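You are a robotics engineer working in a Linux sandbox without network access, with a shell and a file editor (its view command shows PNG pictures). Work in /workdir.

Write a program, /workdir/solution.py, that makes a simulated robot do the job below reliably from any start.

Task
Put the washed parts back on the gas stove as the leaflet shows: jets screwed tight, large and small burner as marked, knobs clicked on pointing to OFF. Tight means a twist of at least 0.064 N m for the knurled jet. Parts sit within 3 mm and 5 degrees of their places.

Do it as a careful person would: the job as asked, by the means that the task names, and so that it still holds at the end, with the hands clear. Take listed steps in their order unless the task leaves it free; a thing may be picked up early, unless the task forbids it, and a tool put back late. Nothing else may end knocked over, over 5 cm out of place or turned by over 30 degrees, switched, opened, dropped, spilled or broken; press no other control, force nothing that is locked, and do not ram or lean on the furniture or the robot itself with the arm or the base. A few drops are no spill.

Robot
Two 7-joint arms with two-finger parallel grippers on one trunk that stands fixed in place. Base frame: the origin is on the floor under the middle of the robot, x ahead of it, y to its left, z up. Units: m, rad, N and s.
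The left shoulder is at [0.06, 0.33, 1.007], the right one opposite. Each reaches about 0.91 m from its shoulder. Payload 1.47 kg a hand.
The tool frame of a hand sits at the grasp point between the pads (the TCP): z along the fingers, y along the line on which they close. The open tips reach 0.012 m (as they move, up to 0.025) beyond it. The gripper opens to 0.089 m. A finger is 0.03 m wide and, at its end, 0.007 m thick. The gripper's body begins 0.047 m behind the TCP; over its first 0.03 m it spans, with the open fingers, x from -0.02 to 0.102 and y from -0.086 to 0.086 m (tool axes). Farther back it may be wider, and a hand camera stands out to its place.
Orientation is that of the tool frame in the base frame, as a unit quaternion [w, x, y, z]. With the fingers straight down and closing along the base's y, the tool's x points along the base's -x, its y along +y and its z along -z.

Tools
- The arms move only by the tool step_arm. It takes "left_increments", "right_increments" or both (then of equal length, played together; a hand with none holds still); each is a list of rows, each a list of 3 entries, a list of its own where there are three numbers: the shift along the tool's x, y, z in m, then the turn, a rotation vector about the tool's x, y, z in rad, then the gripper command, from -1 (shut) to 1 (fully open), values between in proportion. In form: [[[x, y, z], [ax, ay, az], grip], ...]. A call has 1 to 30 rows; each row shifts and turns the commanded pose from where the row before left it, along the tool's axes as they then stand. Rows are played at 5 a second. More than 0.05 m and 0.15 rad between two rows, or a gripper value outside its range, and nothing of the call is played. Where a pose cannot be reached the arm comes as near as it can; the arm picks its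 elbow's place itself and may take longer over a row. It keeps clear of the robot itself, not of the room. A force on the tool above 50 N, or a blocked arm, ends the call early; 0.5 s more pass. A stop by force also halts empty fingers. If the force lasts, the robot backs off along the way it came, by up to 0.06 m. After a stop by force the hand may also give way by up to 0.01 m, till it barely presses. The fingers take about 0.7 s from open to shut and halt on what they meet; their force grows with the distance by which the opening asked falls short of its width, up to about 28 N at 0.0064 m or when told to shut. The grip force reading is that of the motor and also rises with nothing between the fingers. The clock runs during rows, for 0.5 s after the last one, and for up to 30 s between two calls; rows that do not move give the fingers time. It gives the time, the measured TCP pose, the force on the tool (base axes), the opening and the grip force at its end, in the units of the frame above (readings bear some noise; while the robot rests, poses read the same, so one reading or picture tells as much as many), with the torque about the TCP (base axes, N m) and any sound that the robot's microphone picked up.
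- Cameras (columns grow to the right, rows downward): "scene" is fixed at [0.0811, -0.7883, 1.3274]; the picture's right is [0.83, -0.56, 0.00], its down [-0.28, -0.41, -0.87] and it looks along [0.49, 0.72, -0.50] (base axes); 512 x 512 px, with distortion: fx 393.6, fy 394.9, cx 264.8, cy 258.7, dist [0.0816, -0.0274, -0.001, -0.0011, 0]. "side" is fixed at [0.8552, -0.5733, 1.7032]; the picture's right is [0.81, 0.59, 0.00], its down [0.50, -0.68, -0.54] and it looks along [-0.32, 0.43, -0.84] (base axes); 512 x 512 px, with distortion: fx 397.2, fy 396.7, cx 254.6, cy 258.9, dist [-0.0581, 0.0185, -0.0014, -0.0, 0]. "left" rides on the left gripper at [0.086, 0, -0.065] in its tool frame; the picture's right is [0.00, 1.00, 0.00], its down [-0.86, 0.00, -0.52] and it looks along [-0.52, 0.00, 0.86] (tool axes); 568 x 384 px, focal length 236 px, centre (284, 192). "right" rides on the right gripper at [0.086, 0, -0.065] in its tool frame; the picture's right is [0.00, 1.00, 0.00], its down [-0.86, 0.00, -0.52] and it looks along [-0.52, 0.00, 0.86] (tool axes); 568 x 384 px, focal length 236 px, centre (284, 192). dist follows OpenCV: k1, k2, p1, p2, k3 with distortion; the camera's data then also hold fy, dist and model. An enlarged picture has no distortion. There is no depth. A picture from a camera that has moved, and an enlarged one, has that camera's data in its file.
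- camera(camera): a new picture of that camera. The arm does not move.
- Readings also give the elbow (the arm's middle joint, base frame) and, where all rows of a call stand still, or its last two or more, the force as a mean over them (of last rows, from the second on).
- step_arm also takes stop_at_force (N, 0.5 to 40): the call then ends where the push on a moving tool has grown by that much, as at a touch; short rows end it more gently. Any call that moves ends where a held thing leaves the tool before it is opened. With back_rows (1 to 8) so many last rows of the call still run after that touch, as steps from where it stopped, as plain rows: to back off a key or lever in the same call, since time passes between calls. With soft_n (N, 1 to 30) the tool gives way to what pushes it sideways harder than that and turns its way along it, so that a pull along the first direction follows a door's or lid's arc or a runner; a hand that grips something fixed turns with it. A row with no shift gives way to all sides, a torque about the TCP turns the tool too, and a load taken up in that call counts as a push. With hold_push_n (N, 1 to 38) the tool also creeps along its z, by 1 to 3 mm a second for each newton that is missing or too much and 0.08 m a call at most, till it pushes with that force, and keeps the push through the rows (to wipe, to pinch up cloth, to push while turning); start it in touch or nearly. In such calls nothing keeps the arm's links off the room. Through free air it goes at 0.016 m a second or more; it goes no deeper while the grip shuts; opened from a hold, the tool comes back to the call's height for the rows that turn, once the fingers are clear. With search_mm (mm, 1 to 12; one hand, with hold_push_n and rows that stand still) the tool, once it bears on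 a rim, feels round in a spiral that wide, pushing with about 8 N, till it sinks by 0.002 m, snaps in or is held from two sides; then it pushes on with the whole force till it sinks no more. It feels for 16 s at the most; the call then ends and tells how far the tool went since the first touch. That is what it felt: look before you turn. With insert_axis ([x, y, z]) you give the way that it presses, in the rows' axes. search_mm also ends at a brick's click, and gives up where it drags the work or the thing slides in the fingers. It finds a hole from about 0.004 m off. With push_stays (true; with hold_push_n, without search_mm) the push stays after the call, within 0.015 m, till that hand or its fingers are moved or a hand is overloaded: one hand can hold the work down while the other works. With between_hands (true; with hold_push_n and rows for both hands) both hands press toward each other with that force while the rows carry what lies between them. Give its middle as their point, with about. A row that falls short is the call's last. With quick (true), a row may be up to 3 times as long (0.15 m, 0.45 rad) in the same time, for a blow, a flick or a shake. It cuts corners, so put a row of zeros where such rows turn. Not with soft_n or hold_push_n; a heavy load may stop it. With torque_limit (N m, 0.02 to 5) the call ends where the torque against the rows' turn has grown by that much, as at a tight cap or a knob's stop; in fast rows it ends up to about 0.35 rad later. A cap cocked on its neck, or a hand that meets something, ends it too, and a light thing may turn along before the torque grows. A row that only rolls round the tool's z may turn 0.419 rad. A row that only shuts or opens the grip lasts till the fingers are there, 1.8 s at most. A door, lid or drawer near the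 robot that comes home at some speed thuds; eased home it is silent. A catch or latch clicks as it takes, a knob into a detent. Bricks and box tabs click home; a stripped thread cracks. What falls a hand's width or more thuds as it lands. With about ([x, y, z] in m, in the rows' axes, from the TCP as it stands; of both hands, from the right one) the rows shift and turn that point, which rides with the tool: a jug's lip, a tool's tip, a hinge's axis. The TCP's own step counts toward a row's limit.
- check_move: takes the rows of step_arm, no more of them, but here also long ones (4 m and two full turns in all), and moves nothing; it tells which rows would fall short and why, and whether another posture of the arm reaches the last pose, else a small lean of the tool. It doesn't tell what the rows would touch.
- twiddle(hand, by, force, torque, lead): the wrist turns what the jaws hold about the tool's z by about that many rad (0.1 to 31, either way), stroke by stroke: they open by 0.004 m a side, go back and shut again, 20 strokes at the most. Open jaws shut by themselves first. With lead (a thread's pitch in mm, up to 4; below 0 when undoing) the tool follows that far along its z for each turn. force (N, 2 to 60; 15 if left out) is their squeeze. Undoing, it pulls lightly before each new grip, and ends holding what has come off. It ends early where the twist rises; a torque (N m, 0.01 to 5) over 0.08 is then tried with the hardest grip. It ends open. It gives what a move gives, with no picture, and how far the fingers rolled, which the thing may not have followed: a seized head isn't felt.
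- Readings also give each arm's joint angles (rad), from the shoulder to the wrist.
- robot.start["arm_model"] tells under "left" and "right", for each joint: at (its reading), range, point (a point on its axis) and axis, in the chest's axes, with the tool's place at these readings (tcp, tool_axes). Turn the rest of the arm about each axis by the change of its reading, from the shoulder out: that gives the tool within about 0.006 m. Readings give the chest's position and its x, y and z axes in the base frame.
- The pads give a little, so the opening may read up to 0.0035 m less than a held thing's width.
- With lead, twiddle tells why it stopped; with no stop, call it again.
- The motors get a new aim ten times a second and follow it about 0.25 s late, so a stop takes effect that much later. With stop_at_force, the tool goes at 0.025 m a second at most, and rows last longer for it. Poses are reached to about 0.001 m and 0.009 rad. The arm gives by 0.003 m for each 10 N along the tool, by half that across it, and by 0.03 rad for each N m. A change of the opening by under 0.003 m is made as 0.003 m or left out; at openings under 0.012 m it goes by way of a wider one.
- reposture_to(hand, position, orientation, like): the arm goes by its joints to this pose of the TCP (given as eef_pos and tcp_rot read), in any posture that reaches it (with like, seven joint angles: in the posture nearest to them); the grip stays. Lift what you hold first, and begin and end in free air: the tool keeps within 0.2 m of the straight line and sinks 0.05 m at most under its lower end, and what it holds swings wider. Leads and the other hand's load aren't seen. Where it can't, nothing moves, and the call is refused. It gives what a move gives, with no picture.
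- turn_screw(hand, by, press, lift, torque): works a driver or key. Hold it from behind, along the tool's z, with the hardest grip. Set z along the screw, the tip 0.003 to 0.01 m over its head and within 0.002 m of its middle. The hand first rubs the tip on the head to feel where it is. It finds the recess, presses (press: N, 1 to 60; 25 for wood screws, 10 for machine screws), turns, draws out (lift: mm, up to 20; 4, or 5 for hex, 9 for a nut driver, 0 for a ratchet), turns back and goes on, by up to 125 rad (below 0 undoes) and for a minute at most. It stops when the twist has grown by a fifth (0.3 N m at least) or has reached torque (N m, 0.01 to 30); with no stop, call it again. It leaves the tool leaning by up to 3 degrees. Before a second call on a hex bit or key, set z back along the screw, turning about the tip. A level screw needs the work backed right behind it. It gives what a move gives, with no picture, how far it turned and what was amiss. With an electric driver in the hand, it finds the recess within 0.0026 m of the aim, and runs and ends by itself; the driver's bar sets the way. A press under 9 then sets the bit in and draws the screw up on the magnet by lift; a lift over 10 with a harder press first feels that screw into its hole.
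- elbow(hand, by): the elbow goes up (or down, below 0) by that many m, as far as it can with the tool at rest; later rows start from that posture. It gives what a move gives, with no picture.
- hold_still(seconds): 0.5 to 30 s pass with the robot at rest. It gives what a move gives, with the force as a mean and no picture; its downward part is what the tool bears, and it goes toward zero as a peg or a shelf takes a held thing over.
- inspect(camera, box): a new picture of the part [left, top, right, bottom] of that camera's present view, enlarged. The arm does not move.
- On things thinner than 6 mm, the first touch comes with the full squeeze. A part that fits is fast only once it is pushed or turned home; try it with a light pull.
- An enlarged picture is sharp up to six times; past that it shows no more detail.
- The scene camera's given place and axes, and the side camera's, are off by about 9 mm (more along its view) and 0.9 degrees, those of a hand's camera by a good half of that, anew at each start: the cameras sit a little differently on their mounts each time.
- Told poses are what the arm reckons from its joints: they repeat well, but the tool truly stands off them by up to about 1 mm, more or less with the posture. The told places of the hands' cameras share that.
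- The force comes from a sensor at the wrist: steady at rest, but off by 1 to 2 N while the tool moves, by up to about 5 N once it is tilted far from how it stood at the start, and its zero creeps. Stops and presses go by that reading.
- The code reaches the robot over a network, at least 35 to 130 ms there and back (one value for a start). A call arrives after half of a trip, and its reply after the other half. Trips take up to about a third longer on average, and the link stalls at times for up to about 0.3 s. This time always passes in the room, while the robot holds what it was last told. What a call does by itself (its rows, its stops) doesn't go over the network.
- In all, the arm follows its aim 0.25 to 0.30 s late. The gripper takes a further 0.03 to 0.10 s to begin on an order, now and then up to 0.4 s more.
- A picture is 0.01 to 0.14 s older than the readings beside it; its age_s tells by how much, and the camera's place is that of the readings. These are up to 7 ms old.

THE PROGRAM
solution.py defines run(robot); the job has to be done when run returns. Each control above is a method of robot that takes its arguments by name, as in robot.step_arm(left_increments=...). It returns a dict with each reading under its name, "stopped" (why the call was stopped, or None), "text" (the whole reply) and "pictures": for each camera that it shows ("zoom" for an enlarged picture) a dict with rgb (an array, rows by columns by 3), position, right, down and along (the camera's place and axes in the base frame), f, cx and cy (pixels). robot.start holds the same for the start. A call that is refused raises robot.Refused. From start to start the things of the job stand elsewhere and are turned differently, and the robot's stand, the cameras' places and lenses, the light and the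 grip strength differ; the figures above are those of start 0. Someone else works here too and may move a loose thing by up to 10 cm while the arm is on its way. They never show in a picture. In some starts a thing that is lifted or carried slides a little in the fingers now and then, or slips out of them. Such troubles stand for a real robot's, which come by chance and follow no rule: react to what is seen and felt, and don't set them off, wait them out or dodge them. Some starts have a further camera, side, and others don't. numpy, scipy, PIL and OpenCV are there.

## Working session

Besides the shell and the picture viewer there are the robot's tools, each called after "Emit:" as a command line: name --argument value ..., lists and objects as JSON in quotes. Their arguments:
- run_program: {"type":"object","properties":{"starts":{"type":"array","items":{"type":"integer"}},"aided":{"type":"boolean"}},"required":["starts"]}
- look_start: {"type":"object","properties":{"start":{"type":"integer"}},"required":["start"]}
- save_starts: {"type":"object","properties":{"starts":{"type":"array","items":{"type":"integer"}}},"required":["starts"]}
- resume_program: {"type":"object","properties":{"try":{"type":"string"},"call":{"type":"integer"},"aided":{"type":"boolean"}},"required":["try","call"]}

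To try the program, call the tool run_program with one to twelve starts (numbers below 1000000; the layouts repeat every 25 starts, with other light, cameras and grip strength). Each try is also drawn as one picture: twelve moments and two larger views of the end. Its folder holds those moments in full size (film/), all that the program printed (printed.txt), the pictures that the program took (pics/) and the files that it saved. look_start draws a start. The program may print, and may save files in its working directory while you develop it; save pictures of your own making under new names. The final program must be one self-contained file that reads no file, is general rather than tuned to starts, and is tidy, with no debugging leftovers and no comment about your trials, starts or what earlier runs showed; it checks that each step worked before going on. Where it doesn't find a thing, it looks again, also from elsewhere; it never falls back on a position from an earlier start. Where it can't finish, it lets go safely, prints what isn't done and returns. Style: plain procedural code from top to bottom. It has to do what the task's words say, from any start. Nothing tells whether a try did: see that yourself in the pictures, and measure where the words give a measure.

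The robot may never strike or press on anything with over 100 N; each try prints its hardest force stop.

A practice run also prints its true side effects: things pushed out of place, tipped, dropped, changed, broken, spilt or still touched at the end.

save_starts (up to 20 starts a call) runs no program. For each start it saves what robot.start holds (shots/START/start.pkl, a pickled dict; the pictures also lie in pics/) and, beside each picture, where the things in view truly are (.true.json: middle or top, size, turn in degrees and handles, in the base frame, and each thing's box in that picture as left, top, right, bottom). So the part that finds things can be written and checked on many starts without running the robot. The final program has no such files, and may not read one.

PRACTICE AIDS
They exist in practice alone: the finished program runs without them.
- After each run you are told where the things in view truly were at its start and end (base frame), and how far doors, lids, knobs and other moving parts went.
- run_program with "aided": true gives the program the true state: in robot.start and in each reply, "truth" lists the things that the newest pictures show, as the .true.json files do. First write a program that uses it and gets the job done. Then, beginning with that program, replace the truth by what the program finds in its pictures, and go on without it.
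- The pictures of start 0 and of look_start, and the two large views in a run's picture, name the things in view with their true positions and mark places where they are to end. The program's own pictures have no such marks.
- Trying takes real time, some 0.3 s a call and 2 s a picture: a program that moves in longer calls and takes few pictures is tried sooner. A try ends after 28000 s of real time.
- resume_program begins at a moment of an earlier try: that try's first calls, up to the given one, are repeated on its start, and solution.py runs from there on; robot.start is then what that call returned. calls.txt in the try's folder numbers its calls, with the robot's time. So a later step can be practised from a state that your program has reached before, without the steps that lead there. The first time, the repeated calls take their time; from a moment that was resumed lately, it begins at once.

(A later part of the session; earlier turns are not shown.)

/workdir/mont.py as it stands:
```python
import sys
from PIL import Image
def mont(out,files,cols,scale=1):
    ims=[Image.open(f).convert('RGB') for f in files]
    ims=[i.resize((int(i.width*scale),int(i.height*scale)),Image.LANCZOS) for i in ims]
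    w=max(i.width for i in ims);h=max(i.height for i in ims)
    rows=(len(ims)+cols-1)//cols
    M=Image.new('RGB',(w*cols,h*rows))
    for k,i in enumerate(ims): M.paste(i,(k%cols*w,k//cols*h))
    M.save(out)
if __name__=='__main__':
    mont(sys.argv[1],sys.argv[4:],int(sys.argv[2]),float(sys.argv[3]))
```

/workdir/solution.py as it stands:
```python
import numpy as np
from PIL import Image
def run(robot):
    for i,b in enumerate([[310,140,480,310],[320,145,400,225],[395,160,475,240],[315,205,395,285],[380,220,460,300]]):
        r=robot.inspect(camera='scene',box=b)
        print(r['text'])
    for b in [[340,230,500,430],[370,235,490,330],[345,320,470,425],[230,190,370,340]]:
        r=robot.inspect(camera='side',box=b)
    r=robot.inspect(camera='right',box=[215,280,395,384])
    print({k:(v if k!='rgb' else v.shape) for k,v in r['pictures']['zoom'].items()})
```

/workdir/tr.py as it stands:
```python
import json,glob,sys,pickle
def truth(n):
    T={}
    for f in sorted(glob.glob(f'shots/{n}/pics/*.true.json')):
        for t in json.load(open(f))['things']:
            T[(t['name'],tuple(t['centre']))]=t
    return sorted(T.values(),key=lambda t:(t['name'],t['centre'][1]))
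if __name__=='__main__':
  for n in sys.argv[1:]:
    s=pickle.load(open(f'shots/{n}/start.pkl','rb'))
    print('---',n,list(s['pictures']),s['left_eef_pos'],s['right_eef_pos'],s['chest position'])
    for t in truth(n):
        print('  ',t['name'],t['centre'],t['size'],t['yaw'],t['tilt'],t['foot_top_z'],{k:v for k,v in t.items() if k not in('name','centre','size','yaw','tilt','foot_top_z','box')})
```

View /workdir/pics/m.png

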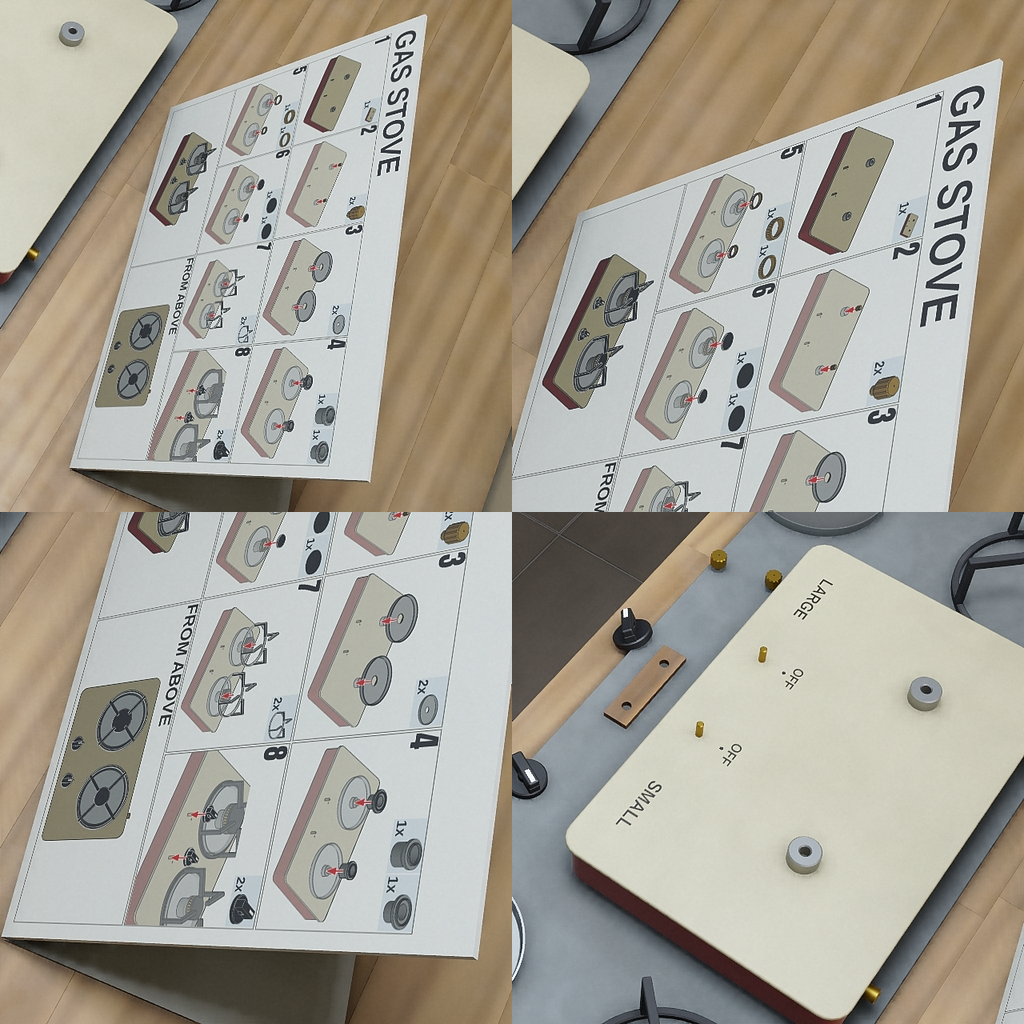

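View /workdir/pics/m2.png

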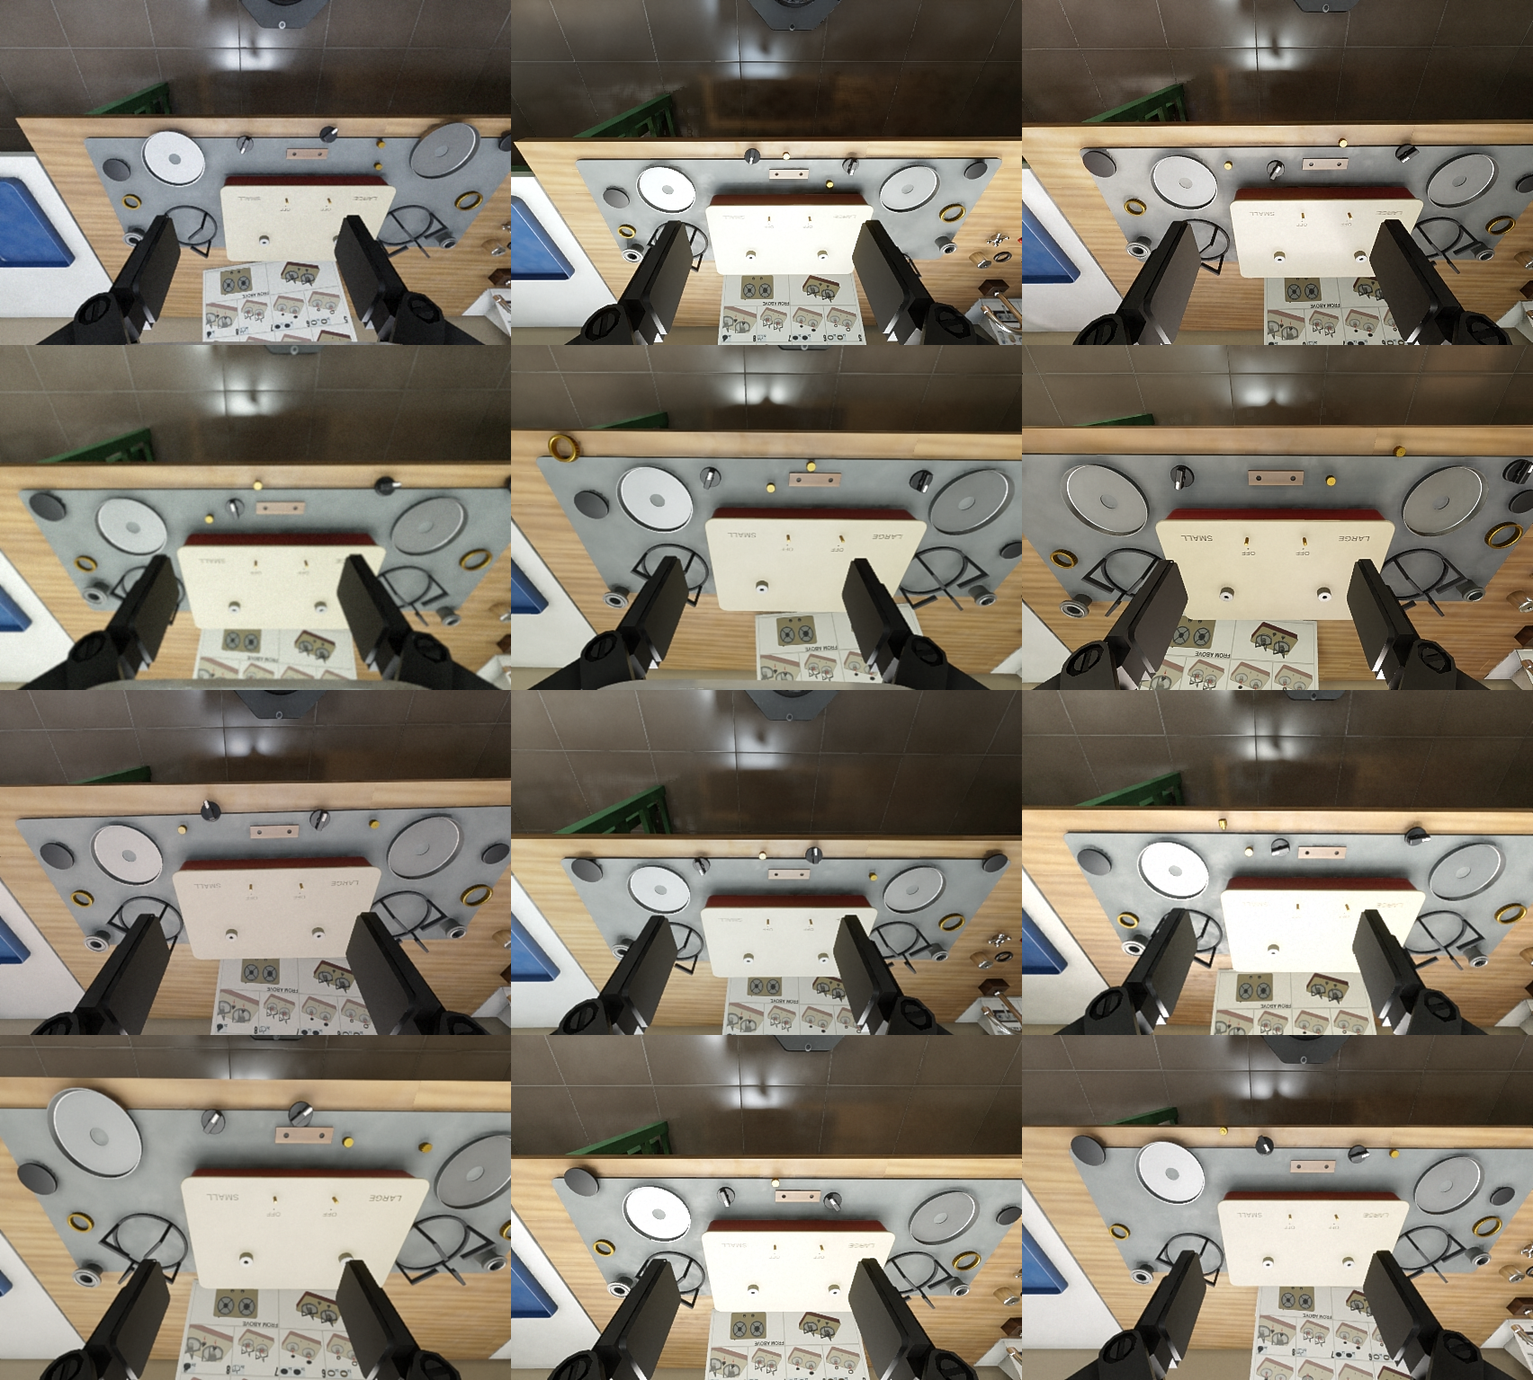

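```bash
cd /workdir; python3 tr.py 7 8 9 10 11 | cut -c1-110
```

```text
--- 7 ['scene', 'right', 'left', 'side'] [0.4211, 0.1924, 1.0859] [0.3724, -0.121, 1.0703] [0.0, -0.0001, 1.00
   drip dish [0.585, -0.35, 0.756] [0.136, 0.136, 0.013] -90.0 0 [0.75, 0.763] {}
   drip dish [0.585, 0.23, 0.756] [0.136, 0.136, 0.013] -90.0 0 [0.75, 0.763] {}
   gas knob [0.516, -0.247, 0.761] [0.036, 0.036, 0.022] -74.0 0 [0.75, 0.772] {}
   gas knob [0.492, -0.01, 0.757] [0.036, 0.036, 0.022] 95.0 23 [0.739, 0.774] {}
   gas stove [0.719, -0.06, 0.787] [0.38, 0.258, 0.074] -90.0 0 [0.75, 0.824] {}
   knurled jet [0.494, -0.118, 0.749] [0.015, 0.015, 0.018] 174.0 0 [0.74, 0.757] {}
   knurled jet [0.541, 0.122, 0.759] [0.015, 0.015, 0.018] 14.0 0 [0.75, 0.767] {}
   large burner base [0.77, -0.483, 0.767] [0.058, 0.058, 0.034] 86.0 0 [0.75, 0.784] {}
   large burner cap [0.529, -0.488, 0.756] [0.059, 0.059, 0.012] 7.0 0 [0.75, 0.762] {}
   large flame ring [0.69, 0.37, 0.755] [0.058, 0.058, 0.011] -90.0 0 [0.75, 0.761] {}
   pan support [0.765, -0.355, 0.782] [0.152, 0.152, 0.064] -90.0 0 [0.75, 0.814] {}
   pan support [0.765, 0.235, 0.782] [0.152, 0.152, 0.064] -90.0 0 [0.75, 0.814] {}
   small burner base [0.795, 0.37, 0.767] [0.044, 0.044, 0.034] -90.0 0 [0.75, 0.784] {}
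   small burner cap [0.509, 0.377, 0.756] [0.045, 0.045, 0.012] 67.0 0 [0.75, 0.762] {}
   small flame ring [0.844, -0.492, 0.755] [0.044, 0.044, 0.011] 75.0 0 [0.75, 0.761] {}
--- 8 ['scene', 'right', 'left', 'side'] [0.4119, 0.2111, 1.0446] [0.4396, -0.1451, 1.041] [0.0, 0.0001, 1.007
   draining board [0.68, -0.06, 0.748] [0.97, 0.35, 0.016] -90.0 0 [0.74, 0.756] {}
   drip dish [0.585, -0.35, 0.756] [0.136, 0.136, 0.013] -90.0 0 [0.75, 0.763] {}
   drip dish [0.585, 0.23, 0.756] [0.136, 0.136, 0.013] -90.0 0 [0.75, 0.763] {}
   gas knob [0.53, -0.139, 0.761] [0.036, 0.036, 0.022] -162.0 0 [0.75, 0.772] {}
   gas knob [0.506, 0.106, 0.761] [0.036, 0.036, 0.022] 13.0 0 [0.75, 0.772] {}
   gas stove [0.719, -0.06, 0.787] [0.38, 0.258, 0.074] -90.0 0 [0.75, 0.824] {}
   knurled jet [0.487, -0.242, 0.747] [0.015, 0.015, 0.018] 94.0 90 [0.739, 0.756] {}
   knurled jet [0.534, -0.197, 0.759] [0.015, 0.015, 0.018] -88.0 0 [0.75, 0.767] {}
   large burner base [0.795, -0.49, 0.767] [0.058, 0.058, 0.034] -90.0 0 [0.75, 0.784] {}
   large burner cap [0.563, -0.5, 0.756] [0.059, 0.059, 0.012] 138.0 0 [0.75, 0.762] {}
   large flame ring [0.695, 0.385, 0.755] [0.058, 0.058, 0.011] -61.0 0 [0.75, 0.761] {}
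   pan support [0.765, -0.355, 0.782] [0.152, 0.152, 0.064] -90.0 0 [0.75, 0.814] {}
   pan support [0.765, 0.235, 0.782] [0.152, 0.152, 0.064] -90.0 0 [0.75, 0.814] {}
   small burner base [0.836, 0.365, 0.767] [0.044, 0.044, 0.034] 77.0 0 [0.75, 0.784] {}
   small burner cap [0.58, 0.394, 0.756] [0.045, 0.045, 0.012] 99.0 0 [0.75, 0.762] {}
   small flame ring [0.721, -0.492, 0.755] [0.044, 0.044, 0.011] -90.0 0 [0.75, 0.761] {}
--- 9 ['scene', 'right', 'left', 'side'] [0.4201, 0.2951, 1.015] [0.4543, -0.0879, 1.0371] [-0.0001, -0.0001, 
   draining board [0.58, -0.01, 0.748] [0.97, 0.35, 0.016] -90.0 0 [0.74, 0.756] {}
   drip dish [0.445, -0.334, 0.756] [0.136, 0.136, 0.013] -178.0 0 [0.75, 0.763] {}
   drip dish [0.504, 0.298, 0.756] [0.136, 0.136, 0.013] 86.0 0 [0.75, 0.763] {}
   gas knob [0.421, -0.151, 0.761] [0.036, 0.036, 0.022] 50.0 0 [0.75, 0.772] {}
   gas knob [0.41, -0.019, 0.761] [0.036, 0.036, 0.022] 41.0 0 [0.75, 0.772] {}
   gas stove [0.619, -0.01, 0.787] [0.38, 0.258, 0.074] -90.0 0 [0.75, 0.824] {}
   knurled jet [0.448, 0.058, 0.759] [0.015, 0.015, 0.018] -163.0 0 [0.75, 0.767] {}
   knurled jet [0.456, 0.184, 0.759] [0.015, 0.015, 0.018] -34.0 0 [0.75, 0.767] {}
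   large burner base [0.744, -0.456, 0.767] [0.058, 0.058, 0.034] 73.0 0 [0.75, 0.784] {}
   large burner cap [0.517, -0.464, 0.756] [0.059, 0.059, 0.012] -17.0 0 [0.75, 0.762] {}
   large flame ring [0.618, 0.444, 0.755] [0.058, 0.058, 0.011] -128.0 0 [0.75, 0.761] {}
   pan support [0.665, -0.305, 0.782] [0.152, 0.152, 0.064] -90.0 0 [0.75, 0.814] {}
   pan support [0.665, 0.285, 0.782] [0.152, 0.152, 0.064] -90.0 0 [0.75, 0.814] {}
   small burner base [0.695, 0.42, 0.767] [0.044, 0.044, 0.034] -90.0 0 [0.75, 0.784] {}
   small burner cap [0.48, 0.42, 0.756] [0.045, 0.045, 0.012] -90.0 0 [0.75, 0.762] {}
   small flame ring [0.609, -0.429, 0.755] [0.044, 0.044, 0.011] -179.0 0 [0.75, 0.761] {}
--- 10 ['scene', 'right', 'left', 'side'] [0.4319, 0.1662, 1.0176] [0.4264, -0.1804, 1.0714] [-0.0002, -0.0, 1
   draining board [0.677, -0.116, 0.748] [0.97, 0.35, 0.016] -90.0 0 [0.74, 0.756] {}
   drip dish [0.581, -0.406, 0.756] [0.136, 0.136, 0.013] -90.0 0 [0.75, 0.763] {}
   drip dish [0.592, 0.197, 0.756] [0.136, 0.136, 0.013] 180.0 0 [0.75, 0.763] {}
   gas knob [0.535, -0.26, 0.761] [0.036, 0.036, 0.022] -74.0 0 [0.75, 0.772] {}
   gas knob [0.547, -0.044, 0.761] [0.036, 0.036, 0.022] 131.0 0 [0.75, 0.772] {}
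   gas stove [0.716, -0.116, 0.787] [0.38, 0.258, 0.074] -90.0 0 [0.75, 0.824] {}
   knurled jet [0.504, -0.161, 0.759] [0.015, 0.015, 0.018] -87.0 0 [0.75, 0.767] {}
   knurled jet [0.652, 0.099, 0.759] [0.015, 0.015, 0.018] 54.0 0 [0.75, 0.767] {}
   large burner base [0.79, -0.547, 0.767] [0.058, 0.058, 0.034] -90.0 0 [0.75, 0.784] {}
   large burner cap [0.505, -0.531, 0.756] [0.059, 0.059, 0.012] 9.0 0 [0.75, 0.762] {}
   large flame ring [0.716, 0.31, 0.755] [0.058, 0.058, 0.011] 128.0 0 [0.75, 0.761] {}
   pan support [0.761, -0.412, 0.782] [0.152, 0.152, 0.064] -90.0 0 [0.75, 0.814] {}
   pan support [0.763, 0.178, 0.782] [0.152, 0.152, 0.064] -90.0 0 [0.75, 0.814] {}
   small burner base [0.794, 0.313, 0.767] [0.044, 0.044, 0.034] -90.0 0 [0.75, 0.784] {}
   small burner cap [0.583, 0.334, 0.756] [0.045, 0.045, 0.012] -136.0 0 [0.75, 0.762] {}
   small flame ring [0.671, -0.554, 0.755] [0.044, 0.044, 0.011] -169.0 0 [0.75, 0.761] {}
--- 11 ['scene', 'right', 'left', 'side'] [0.3351, 0.2007, 1.1242] [0.3745, -0.1144, 1.0964] [0.0, -0.0, 1.006
   draining board [0.577, -0.047, 0.748] [0.97, 0.35, 0.016] -90.0 0 [0.74, 0.756] {}
   drip dish [0.455, -0.336, 0.756] [0.136, 0.136, 0.013] -89.0 0 [0.75, 0.763] {}
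   drip dish [0.482, 0.243, 0.756] [0.136, 0.136, 0.013] -90.0 0 [0.75, 0.763] {}
   gas knob [0.394, -0.143, 0.758] [0.036, 0.036, 0.022] -64.0 30 [0.736, 0.78] {}
   gas knob [0.412, 0.039, 0.761] [0.036, 0.036, 0.022] 19.0 0 [0.75, 0.772] {}
   gas stove [0.616, -0.047, 0.787] [0.38, 0.258, 0.074] -90.0 0 [0.75, 0.824] {}
   knurled jet [0.37, -0.22, 0.749] [0.015, 0.015, 0.018] -101.0 180 [0.74, 0.757] {}
   knurled jet [0.408, 0.106, 0.759] [0.015, 0.015, 0.018] 109.0 0 [0.75, 0.767] {}
   large burner base [0.737, -0.478, 0.767] [0.058, 0.058, 0.034] -145.0 0 [0.75, 0.784] {}
   large burner cap [0.406, -0.483, 0.756] [0.059, 0.059, 0.012] 104.0 0 [0.75, 0.762] {}
   large flame ring [0.588, 0.383, 0.755] [0.058, 0.058, 0.011] -90.0 0 [0.75, 0.761] {}
   pan support [0.686, -0.336, 0.782] [0.152, 0.152, 0.064] 98.0 0 [0.75, 0.814] {}
   pan support [0.662, 0.248, 0.782] [0.152, 0.152, 0.064] -90.0 0 [0.75, 0.814] {}
   small burner base [0.673, 0.393, 0.767] [0.044, 0.044, 0.034] 158.0 0 [0.75, 0.784] {}
   small burner cap [0.504, 0.371, 0.756] [0.045, 0.045, 0.012] 1.0 0 [0.75, 0.762] {}
   small flame ring [0.604, -0.5, 0.755] [0.044, 0.044, 0.011] -176.0 0 [0.75, 0.761] {}
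```

```bash
cd /workdir; cat > lib0.py <<'E'
import numpy as np, pickle, time
from scipy.spatial.transform import Rotation as Rot
DOWN=np.array([[-1.,0,0],[0,1,0],[0,0,-1]])
S={}
def rz(a): return Rot.from_rotvec([0,0,a]).as_matrix()
def rv(v): return Rot.from_rotvec(v).as_matrix()
def note(r):
    S['r']=r; return r
def pose(h):
    r=S['r']; q=r[h+'_tcp_rot']
    return np.array(r[h+'_eef_pos']),Rot.from_quat([q[1],q[2],q[3],q[0]]).as_matrix()
def rows_to(p0,R0,p1,R1,g,step=0.045,turn=0.14):
    w=Rot.from_matrix(R0.T@R1).as_rotvec()
    n=max(1,int(np.ceil(max(np.linalg.norm(p1-p0)/step,np.linalg.norm(w)/turn))))
    rows=[];R=R0
    for i in range(n):
        rows.append([(R.T@(p1-p0)/n).tolist(),(w/n).tolist(),g]);R=R@rv(w/n)
    return rows
def G(w): return float(np.clip(2*w/0.0888-1,-1,1))
def go(h,p,R=None,g=None,step=0.045,turn=0.14,**k):
    p0,R0=pose(h)
    if R is None: R=R0
    if g is None: g=S.get(h+'g',1.0)
    S[h+'g']=g
    rows=rows_to(p0,R0,np.array(p,float),R,g,step,turn)
    for i in range(0,len(rows),30):
        r=note(S['robot'].step_arm(**{h+'_increments':rows[i:i+30]},**k))
        if r['stopped']: break
    p1,R1=pose(h)
    print('go',h,np.round(p,4),'err mm',np.round((p1-p)*1e3,1),'deg',np.round(np.degrees(Rot.from_matrix(R1@R.T).as_rotvec()),2),'F',r[h+'_wrist_force'],'w',r[h+'_width'],'t',r['time_s'],r['stopped'])
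    return r
CAMP=np.array([0.086,0,-0.065]);CAMA=np.array([-0.5182,0,0.8553])
def project(pic,P):
    d=np.asarray(P)-pic['position'];z=d@pic['along']
    return np.stack([pic['cx']+pic['f']*(d@pic['right'])/z,pic['cy']+pic['f']*(d@pic['down'])/z],-1)
def zoom(h,P,k):
    p,R=pose(h)
    pic=dict(position=p+R@CAMP,right=R[:,1],down=R@np.array([-0.8553,0,-0.5182]),along=R@CAMA,f=235.9,cx=284,cy=192)
    u,v=project(pic,P);w=284/k;hh=192/k
    u=np.clip(u,w,568-w);v=np.clip(v,hh,384-hh)
    return S['robot'].inspect(camera=h,box=[int(u-w),int(v-hh),int(u+w),int(v+hh)])['pictures']['zoom']
def aim(P,R,d):
    return np.array(P)-R@(CAMP+CAMA*d)
E
cat > body.py <<'E'
def run(robot):
    S['robot']=robot;note(robot.start)
    h='right'
    t=time.time()
    r=go(h,[0.45,-0.12,0.95],DOWN);print(r['text'],list(r['pictures']),time.time()-t)
    for name,P,d,k in [('jet',[0.37,-0.22,0.749],0.17,6),('knob',[0.394,-0.143,0.758],0.17,4),('plate',[0.437,-0.047,0.755],0.19,2.5),('dish',[0.455,-0.336,0.756],0.19,1.6),('cap',[0.406,-0.483,0.756],0.17,3),('ring',[0.604,-0.5,0.755],0.17,3.5),('base',[0.737,-0.478,0.767],0.19,3),('support',[0.686,-0.336,0.782],0.22,1.5),('post',[0.645,-0.137,0.82],0.17,5),('stem',[0.53,-0.08,0.82],0.17,5)]:
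        p=aim(P,DOWN,d)
        q=pose(h)[0];go(h,[q[0],q[1],0.95]);go(h,[p[0],p[1],0.95],DOWN)
        go(h,p,DOWN);t=time.time()
        zoom(h,P,k);print(name,time.time()-t)
    r=robot.camera(camera='right');print(r['text'])
E
cat lib0.py body.py > solution.py
```

```text
(no output)
```

Emit:
run_program --starts '[11]'

```text
start 11: the program ran to its end; ended at 47 s after 42 calls; force stops 0; side effects: none; picture: runs/004_start11/film.png
truly, at the start (base frame, m): gas stove middle [0.616, -0.047, 0.787], turned -90.0 degrees; drip dish middle [0.482, 0.243, 0.756], turned -90.0 degrees; large burner base middle [0.737, -0.478, 0.767], turned -145.0 degrees; large flame ring middle [0.588, 0.383, 0.755], turned -90.0 degrees; large burner cap middle [0.406, -0.483, 0.756], turned 104.0 degrees; pan support middle [0.662, 0.248, 0.782], turned -90.0 degrees; drip dish middle [0.455, -0.336, 0.756], turned -89.0 degrees; small burner base middle [0.673, 0.393, 0.767], turned 158.0 degrees; small flame ring middle [0.604, -0.5, 0.755], turned -176.0 degrees; small burner cap middle [0.504, 0.371, 0.756], turned 1.0 degrees; pan support middle [0.686, -0.336, 0.782], turned 98.0 degrees; knurled jet middle [0.408, 0.106, 0.759], turned 109.0 degrees; gas knob middle [0.412, 0.039, 0.761], turned 19.0 degrees; knurled jet middle [0.37, -0.22, 0.749], turned -101.0 degrees; gas knob middle [0.394, -0.143, 0.758], turned -64.0 degrees; draining board middle [0.577, -0.047, 0.748], turned -90.0 degrees
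truly, at the end (base frame, m): gas stove middle [0.616, -0.047, 0.787], turned -90.0 degrees; drip dish middle [0.482, 0.243, 0.756], turned -90.0 degrees; large burner base middle [0.737, -0.478, 0.767], turned -145.0 degrees; large flame ring middle [0.588, 0.383, 0.755], turned -90.0 degrees; large burner cap middle [0.406, -0.483, 0.756], turned 104.0 degrees; pan support middle [0.662, 0.248, 0.782], turned -90.0 degrees; drip dish middle [0.455, -0.336, 0.756], turned -89.0 degrees; small burner base middle [0.673, 0.393, 0.767], turned 158.0 degrees; small flame ring middle [0.604, -0.5, 0.755], turned -176.0 degrees; small burner cap middle [0.504, 0.371, 0.756], turned 1.0 degrees; pan support middle [0.686, -0.336, 0.782], turned 98.0 degrees; knurled jet middle [0.408, 0.106, 0.759], turned 109.0 degrees; gas knob middle [0.412, 0.039, 0.761], turned 19.0 degrees; knurled jet middle [0.37, -0.22, 0.749], turned -101.0 degrees; gas knob middle [0.394, -0.143, 0.758], turned -64.0 degrees; draining board middle [0.577, -0.047, 0.748], turned -90.0 degrees
9.0 None
go right [ 0.4425 -0.336   0.8535] err mm [-0.6  0.4 -0.4] deg [-0.11  0.11 -0.11] F [0.0, 0.0, -0.3] w 0.0888 t 20.2 None
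dish 0.6214423179626465
go right [ 0.4419 -0.3356  0.95  ] err mm [-0.1 -0.2  0.9] deg [ 0.11 -0.46  0.  ] F [0.1, -0.4, 0.1] w 0.0888 t 21.5 None
go right [ 0.4039 -0.483   0.95  ] err mm [1.4 0.8 1.2] deg [0.   0.46 0.23] F [-0.1, 0.0, 0.0] w 0.0888 t 23.8 None
go right [ 0.4039 -0.483   0.8364] err mm [-0.6 -1.5 -1.3] deg [-0.23  0.23  0.11] F [0.0, -0.1, 0.2] w 0.0888 t 25.9 None
cap 0.5261955261230469
go right [ 0.4033 -0.4845  0.95  ] err mm [-0.2  0.   0.4] deg [-0.11 -0.23  0.12] F [-0.1, -0.1, -0.1] w 0.0888 t 27.2 None
go right [ 0.6019 -0.5     0.95  ] err mm [-0.3 -0.7 -0.6] deg [ 0.34  0.   -0.46] F [0.0, 0.0, 0.3] w 0.0888 t 29.0 None
go right [ 0.6019 -0.5     0.8354] err mm [0.9 0.2 0.3] deg [-0.23  0.11  0.  ] F [0.2, 0.2, -0.4] w 0.0888 t 30.2 None
ring 0.555802583694458
go right [ 0.6028 -0.4998  0.95  ] err mm [-1.1 -1.4  0.5] deg [ 0.11 -0.11  0.  ] F [-0.2, -0.2, 0.2] w 0.0888 t 31.5 None
go right [ 0.7245 -0.478   0.95  ] err mm [ 0.1  0.8 -0.7] deg [-0.11  0.11  0.11] F [0.0, -0.2, 0.0] w 0.0888 t 33.0 None
go right [ 0.7245 -0.478   0.8645] err mm [ 0.3 -0.3  0.9] deg [-0.11 -0.23  0.11] F [0.0, -0.1, 0.9] w 0.0888 t 34.0 None
base 0.828688383102417
go right [ 0.7248 -0.4783  0.95  ] err mm [ 0.3  0.7 -0.7] deg [0.11 0.   0.  ] F [0.1, -0.1, -0.2] w 0.0888 t 35.4 None
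go right [ 0.658 -0.336  0.95 ] err mm [-0.5 -1.3  0. ] deg [-0.34  0.   -0.11] F [0.1, -0.5, 0.4] w 0.0888 t 36.8 None
go right [ 0.658  -0.336   0.9052] err mm [-0.2  0.8 -0.1] deg [0.57 0.11 0.  ] F [0.2, -0.3, 0.2] w 0.0888 t 37.8 None
support 0.529015302658081
go right [ 0.6578 -0.3352  0.95  ] err mm [ 0.8 -1.   0.3] deg [-0.   -0.11 -0.12] F [-0.1, 0.0, -0.1] w 0.0888 t 38.8 None
go right [ 0.6429 -0.137   0.95  ] err mm [-0.1 -0.1 -0.9] deg [-0.11  0.    0.  ] F [-0.1, 0.1, 0.0] w 0.0888 t 41.3 None
go right [ 0.6429 -0.137   0.9004] err mm [-0.9  0.8  0.7] deg [-0.11  0.    0.  ] F [-0.1, 0.0, 0.2] w 0.0888 t 43.2 None
post 0.5617227554321289
go right [ 0.642  -0.1362  0.95  ] err mm [-0.1  0.6 -0.4] deg [0.   0.   0.11] F [0.1, -0.1, 0.0] w 0.0888 t 44.3 None
go right [ 0.5279 -0.08    0.95  ] err mm [-0.1 -0.3  0.6] deg [-0.11 -0.11  0.  ] F [0.1, -0.1, 0.3] w 0.0888 t 45.7 None
go right [ 0.5279 -0.08    0.9004] err mm [ 0.1  0.  -0.9] deg [0.11 0.11 0.  ] F [-0.1, -0.2, 0.1] w 0.0888 t 46.8 None
stem 0.9545028209686279
taken
```

```bash
cd /workdir; head -30 runs/004_start11/printed.txt; ls runs/004_start11/pics | grep png | tr '\n' ' '; python3 mont.py pics/m.png 3 1 runs/004_start11/pics/*zoom.png runs/004_start11/pics/04*_right.png
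```

```text
go right [ 0.45 -0.12  0.95] err mm [ 0.3 -0.9 -0.1] deg [-0.11  0.23  0.11] F [0.2, -0.2, 0.1] w 0.0888 t 1.5 None
time_s: 1.5
left_eef_pos: [0.3352, 0.2008, 1.1242]
left_tcp_rot: [0.0, 0.001, 1.0, 0.0]
left_wrist_force: [0.1, 0.0, -0.1]
left_wrist_torque: [0.0, 0.02, -0.01]
left_width: 0.0888
left_grip_force: 0.0
left_joint angles: [1.121, -0.649, -0.435, 2.091, -0.258, 1.651, -2.4]
left_elbow: [0.019, 0.465, 1.2691]
right_eef_pos: [0.4503, -0.1209, 0.9499]
right_tcp_rot: [-0.002, -0.001, 1.0, -0.001]
right_wrist_force: [0.2, -0.2, 0.1]
right_wrist_torque: [0.04, 0.02, 0.0]
right_width: 0.0888
right_grip_force: 0.0
right_joint angles: [0.906, -0.072, -0.407, 2.166, -0.031, 1.047, -2.627]
right_elbow: [0.0929, -0.321, 1.3029]
right joints allow a turn about the tool's z of: [5.585, -0.349]
chest position: [0.0001, -0.0, 1.0069]
chest axes: [[1.0, 0.0, -0.0001], [0.0, 1.0, 0.0], [0.0001, 0.0, 1.0]] [] 1.5666043758392334
go right [ 0.4503 -0.1209  0.95  ] err mm [-0.1  0.2  0.3] deg [ 0.11 -0.23  0.  ] F [0.1, 0.0, 0.2] w 0.0888 t 2.3 None
go right [ 0.3679 -0.22    0.95  ] err mm [-0.5  0.5 -0.4] deg [ 0.23 -0.23  0.11] F [0.1, -0.3, 0.1] w 0.0888 t 3.5 None
go right [ 0.3679 -0.22    0.8294] err mm [-0.5 -0.9  0.3] deg [-0.34  0.46 -0.34] F [0.0, -0.1, 0.3] w 0.0888 t 4.8 None
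jet 0.7502822875976562
go right [ 0.3674 -0.2209  0.95  ] err mm [-0.6  0.7 -0.5] deg [ 0.23 -0.23 -0.  ] F [-0.2, 0.0, 0.3] w 0.0888 t 6.1 None
go right [ 0.3919 -0.143   0.95  ] err mm [ 0.1 -1.2  0.9] deg [0.   0.34 0.  ] F [-0.2, 0.1, -0.1] w 0.0888 t 8.0 None
go right [ 0.3919 -0.143   0.8384] err mm [ 0.6  1.2 -0.4] deg [-0.34 -0.23  0.11] F [0.2, 0.0, 0.1] w 0.0888 t 10.0 None
knob 0.5784182548522949
go right [ 0.3925 -0.1418  0.95  ] err mm [-1.1 -0.5 -0.2] deg [ 0.46 -0.11  0.  ] F [0.1, -0.1, -0.1] w 0.0888 t 11.4 None
000_left.png 000_right.png 000_scene.png 000_side.png 005_zoom.png 010_zoom.png 015_zoom.png 020_zoom.png 025_zoom.png 030_zoom.png 035_zoom.png 039_zoom.png 044_zoom.png 049_zoom.png 050_right.png Traceback (most recent call last):
  File "/workdir/mont.py", line 12, in <module>
    mont(sys.argv[1],sys.argv[4:],int(sys.argv[2]),float(sys.argv[3]))
    ~~~~^^^^^^^^^^^^^^^^^^^^^^^^^^^^^^^^^^^^^^^^^^^^^^^^^^^^^^^^^^^^^^
  File "/workdir/mont.py", line 4, in mont
    ims=[Image.open(f).convert('RGB') for f in files]
         ~~~~~~~~~~^^^
    fp = builtins.open(filename, "rb")
FileNotFoundError: [Errno 2] No such file or directory: 'runs/004_start11/pics/04*_right.png'
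```

View /workdir/pics/m.png

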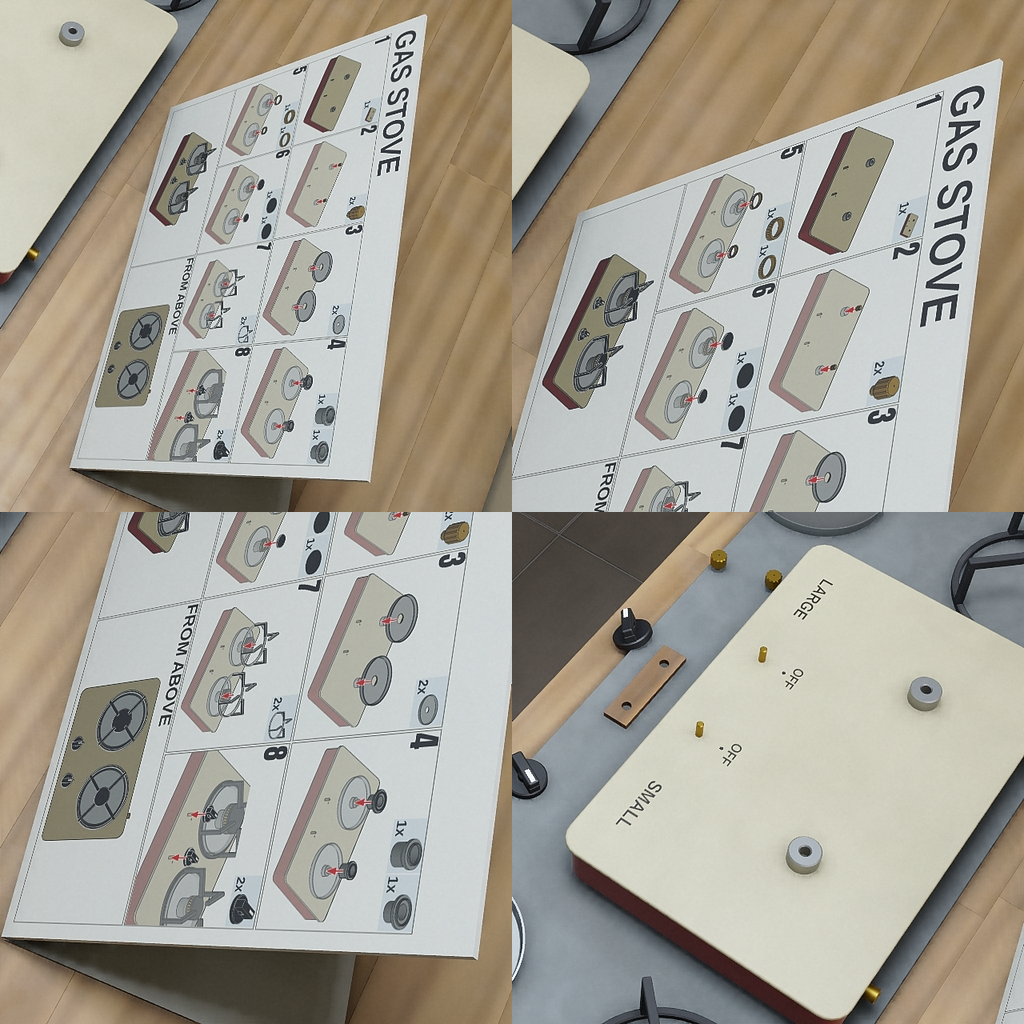

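```bash
cd /workdir; python3 mont.py pics/m.png 3 1 runs/004_start11/pics/*zoom.png runs/004_start11/pics/050_right.png
```

```text
(no output)
```

View /workdir/pics/m.png

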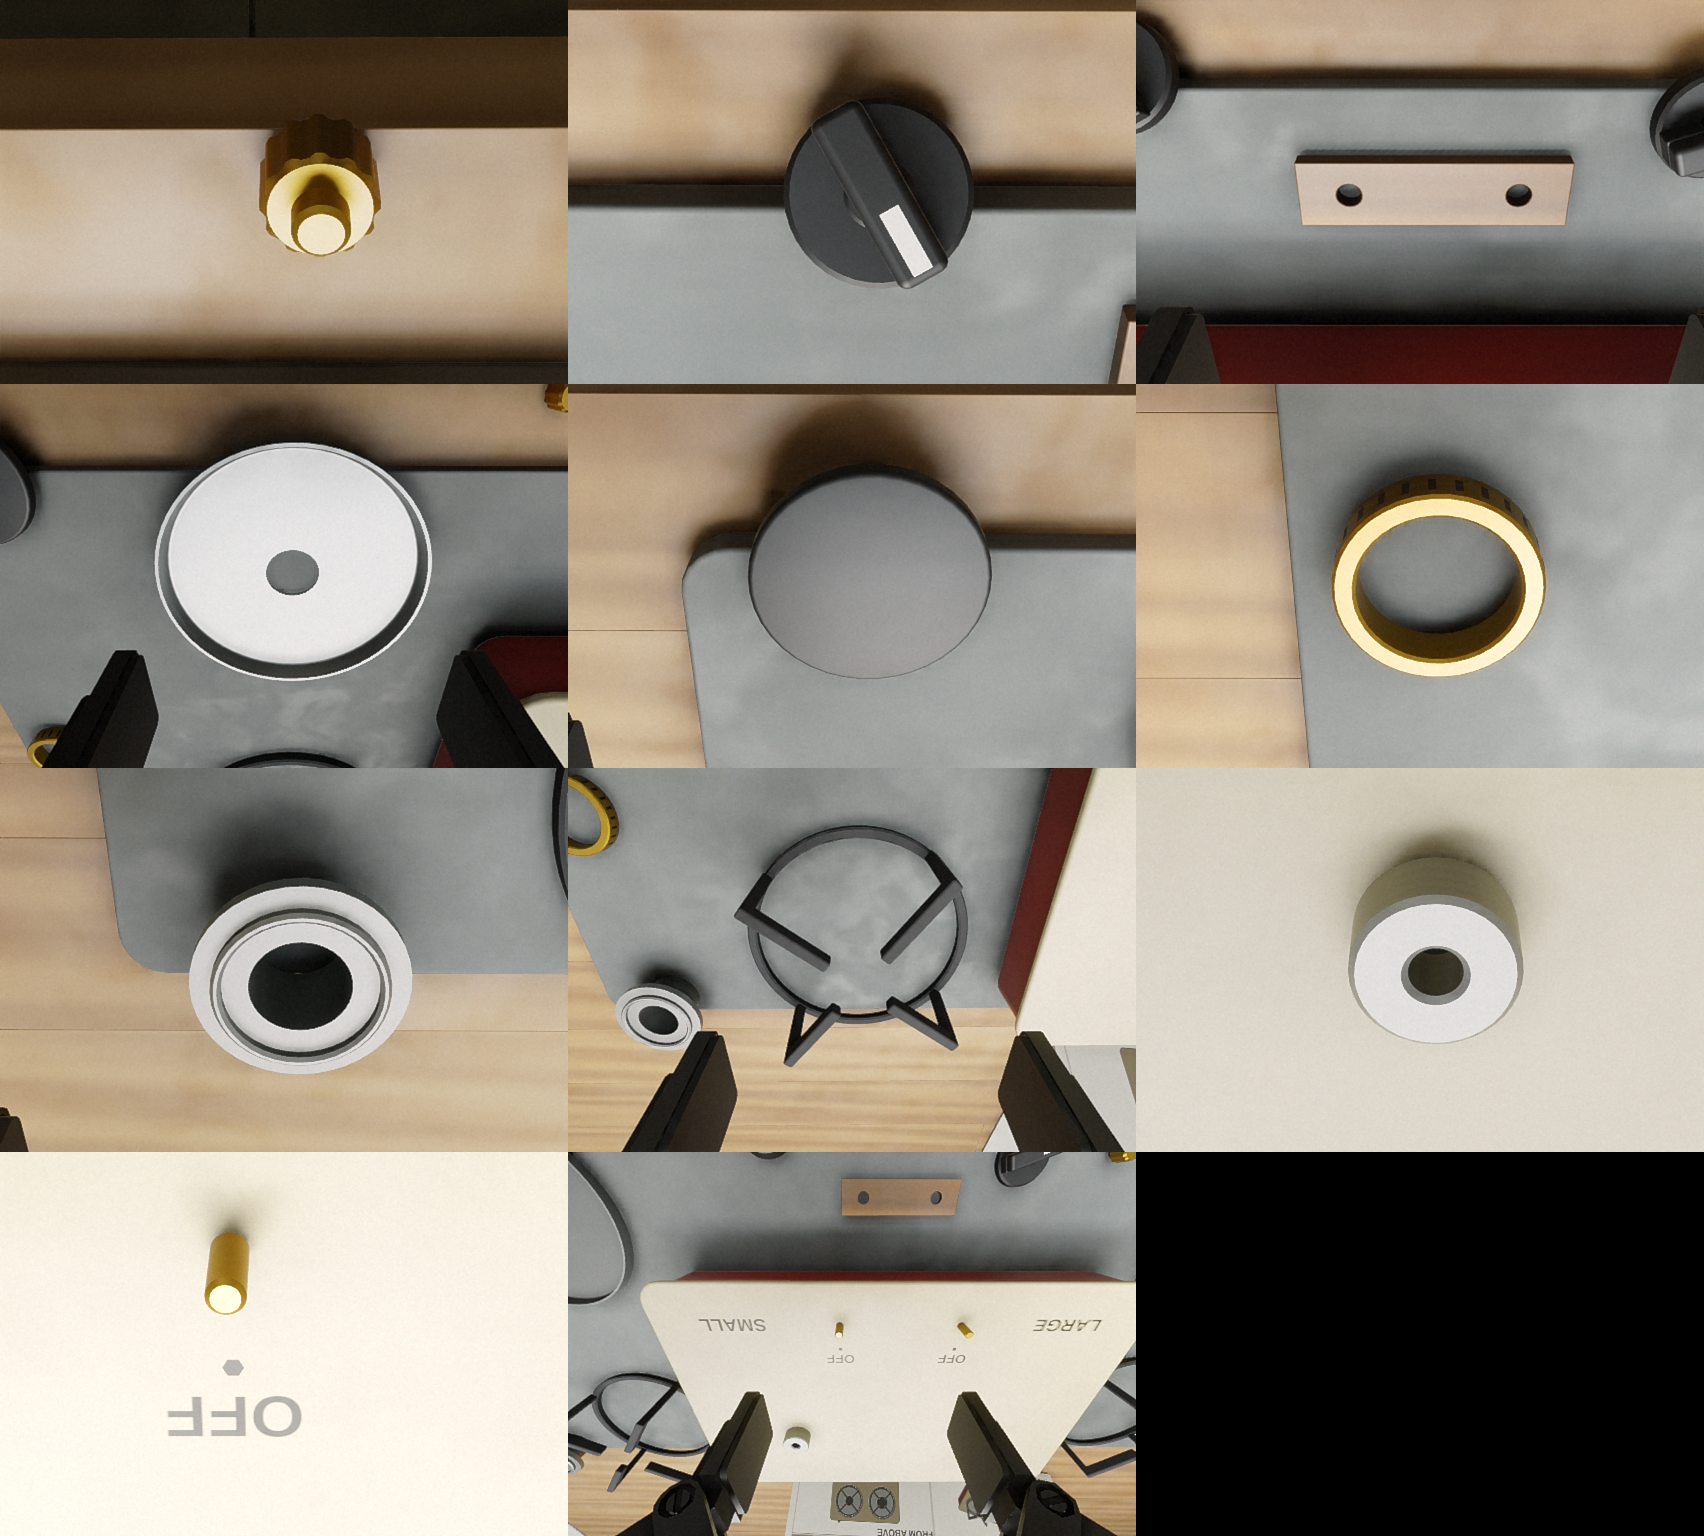

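```bash
cd /workdir; python3 - <<'E'
import pickle,json,numpy as np
for n in range(12):
    s=pickle.load(open(f'shots/{n}/start.pkl','rb'))
    print(n,[(c,p['f'],p['cx'],p['cy'],'dist' in p) for c,p in s['pictures'].items() if c in('left','right')])
def back(f,u,v,z):
    c=json.load(open(f));d=np.array(c['along'])+np.array(c['right'])*(u-c['cx'])/c['f']+np.array(c['down'])*(v-c['cy'])/c['f']
    p=np.array(c['position']);return p+d*(z-p[2])/d[2]
print(back('runs/004_start11/pics/044_zoom.json',300,206,0.824),back('runs/004_start11/pics/049_zoom.json',225,147,0.824))
E
cat > body.py <<'E'
R0=np.diag([1.,-1,-1])
def tool(psi,th): return rz(np.radians(psi))@R0@rv([0,np.radians(th),0])
C={}
def cgo(h,p,R,g=1.0,**k):
    p0,Ra=C[h];p=np.array(p,float)
    rows=rows_to(p0,Ra,p,R,g)+k.pop('extra',0)*[[[0,0,0],[0,0,0],g]]
    for i in range(0,len(rows),30):
        r=note(S['robot'].step_arm(**{h+'_increments':rows[i:i+30]},**k))
    C[h]=(p,R);p1,R1=pose(h)
    print('go',h,np.round(p,4),'err',np.round((p1-p)*1e3,1),np.round(np.degrees(Rot.from_matrix(R1@R.T).as_rotvec()),2),'F',r[h+'_wrist_force'],r[h+'_wrist_torque'],'w',r[h+'_width'],r[h+'_joint angles'],'t',r['time_s'],r['stopped'])
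    return r
def run(robot):
    S['robot']=robot;note(robot.start)
    try:
        import os;print(os.getcwd(),os.listdir('.'),os.path.exists('/workdir/lib0.py'))
    except Exception as e: print(e)
    for h in('left','right'):C[h]=pose(h)
    cgo('left',[0.5,0.3,1.0],tool(-90,0));cgo('right',[0.5,-0.3,1.0],tool(90,0))
    h='right'
    cgo(h,[0.6,-0.3,0.95],tool(0,0))
    for i in range(3): cgo(h,[0.6,-0.3,0.95],tool(0,0))
    cgo(h,[0.6,-0.3,0.95],tool(0,0),extra=5)
    for i in range(1,5): cgo(h,[0.6+0.0005*i,-0.3,0.95],tool(0,0))
    for i in range(1,4): cgo(h,[0.602,-0.3,0.95-0.005*i],tool(0,0))
    for i in range(1,4): cgo(h,[0.602,-0.3,0.935-0.005*i],tool(0,0),stop_at_force=3)
    for x in(0.74,0.76,0.77,0.78,0.79): r=cgo(h,[x,-0.33,0.87],tool(0,0))
    print(r['text'])
    cgo(h,[0.79,-0.33,0.9],tool(0,20))
    cgo(h,[0.7,-0.2,0.95],tool(10,20))
    cgo(h,[0.7,-0.2,0.95],tool(10,68))
    cgo(h,[0.65,-0.1,0.88],tool(20,68))
    cgo(h,[0.65,-0.1,1.0],tool(20,0))
    cgo(h,[0.5,-0.12,1.05],tool(0,0))
    cgo('left',[0.5,0.08,1.0],tool(-90,59))
    robot.camera(camera='left')
    cgo(h,[0.5,-0.12,1.05],tool(-90,0))
    robot.camera(camera='left')
    for w in(0.06,0.036,0.015,0):
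        cgo(h,[0.5,-0.12,1.05],tool(-90,0),G(w),extra=4)
        robot.camera(camera='left');robot.camera(camera='right')
E
cat lib0.py body.py > solution.py
```

```text
0 [('right', 235.9, 284.0, 192.0, False), ('left', 235.9, 284.0, 192.0, False)]
1 [('right', 235.9, 284.0, 192.0, False), ('left', 235.9, 284.0, 192.0, False)]
2 [('right', 235.9, 284.0, 192.0, False), ('left', 235.9, 284.0, 192.0, False)]
3 [('right', 235.9, 284.0, 192.0, False), ('left', 235.9, 284.0, 192.0, False)]
4 [('right', 235.9, 284.0, 192.0, False), ('left', 235.9, 284.0, 192.0, False)]
5 [('right', 235.9, 284.0, 192.0, False), ('left', 235.9, 284.0, 192.0, False)]
6 [('right', 235.9, 284.0, 192.0, False), ('left', 235.9, 284.0, 192.0, False)]
7 [('right', 235.9, 284.0, 192.0, False), ('left', 235.9, 284.0, 192.0, False)]
8 [('right', 235.9, 284.0, 192.0, False), ('left', 235.9, 284.0, 192.0, False)]
9 [('right', 235.9, 284.0, 192.0, False), ('left', 235.9, 284.0, 192.0, False)]
10 [('right', 235.9, 284.0, 192.0, False), ('left', 235.9, 284.0, 192.0, False)]
11 [('right', 235.9, 284.0, 192.0, False), ('left', 235.9, 284.0, 192.0, False)]
[ 0.64278805 -0.13627263  0.824     ] [ 0.51895335 -0.08961653  0.824     ]
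```

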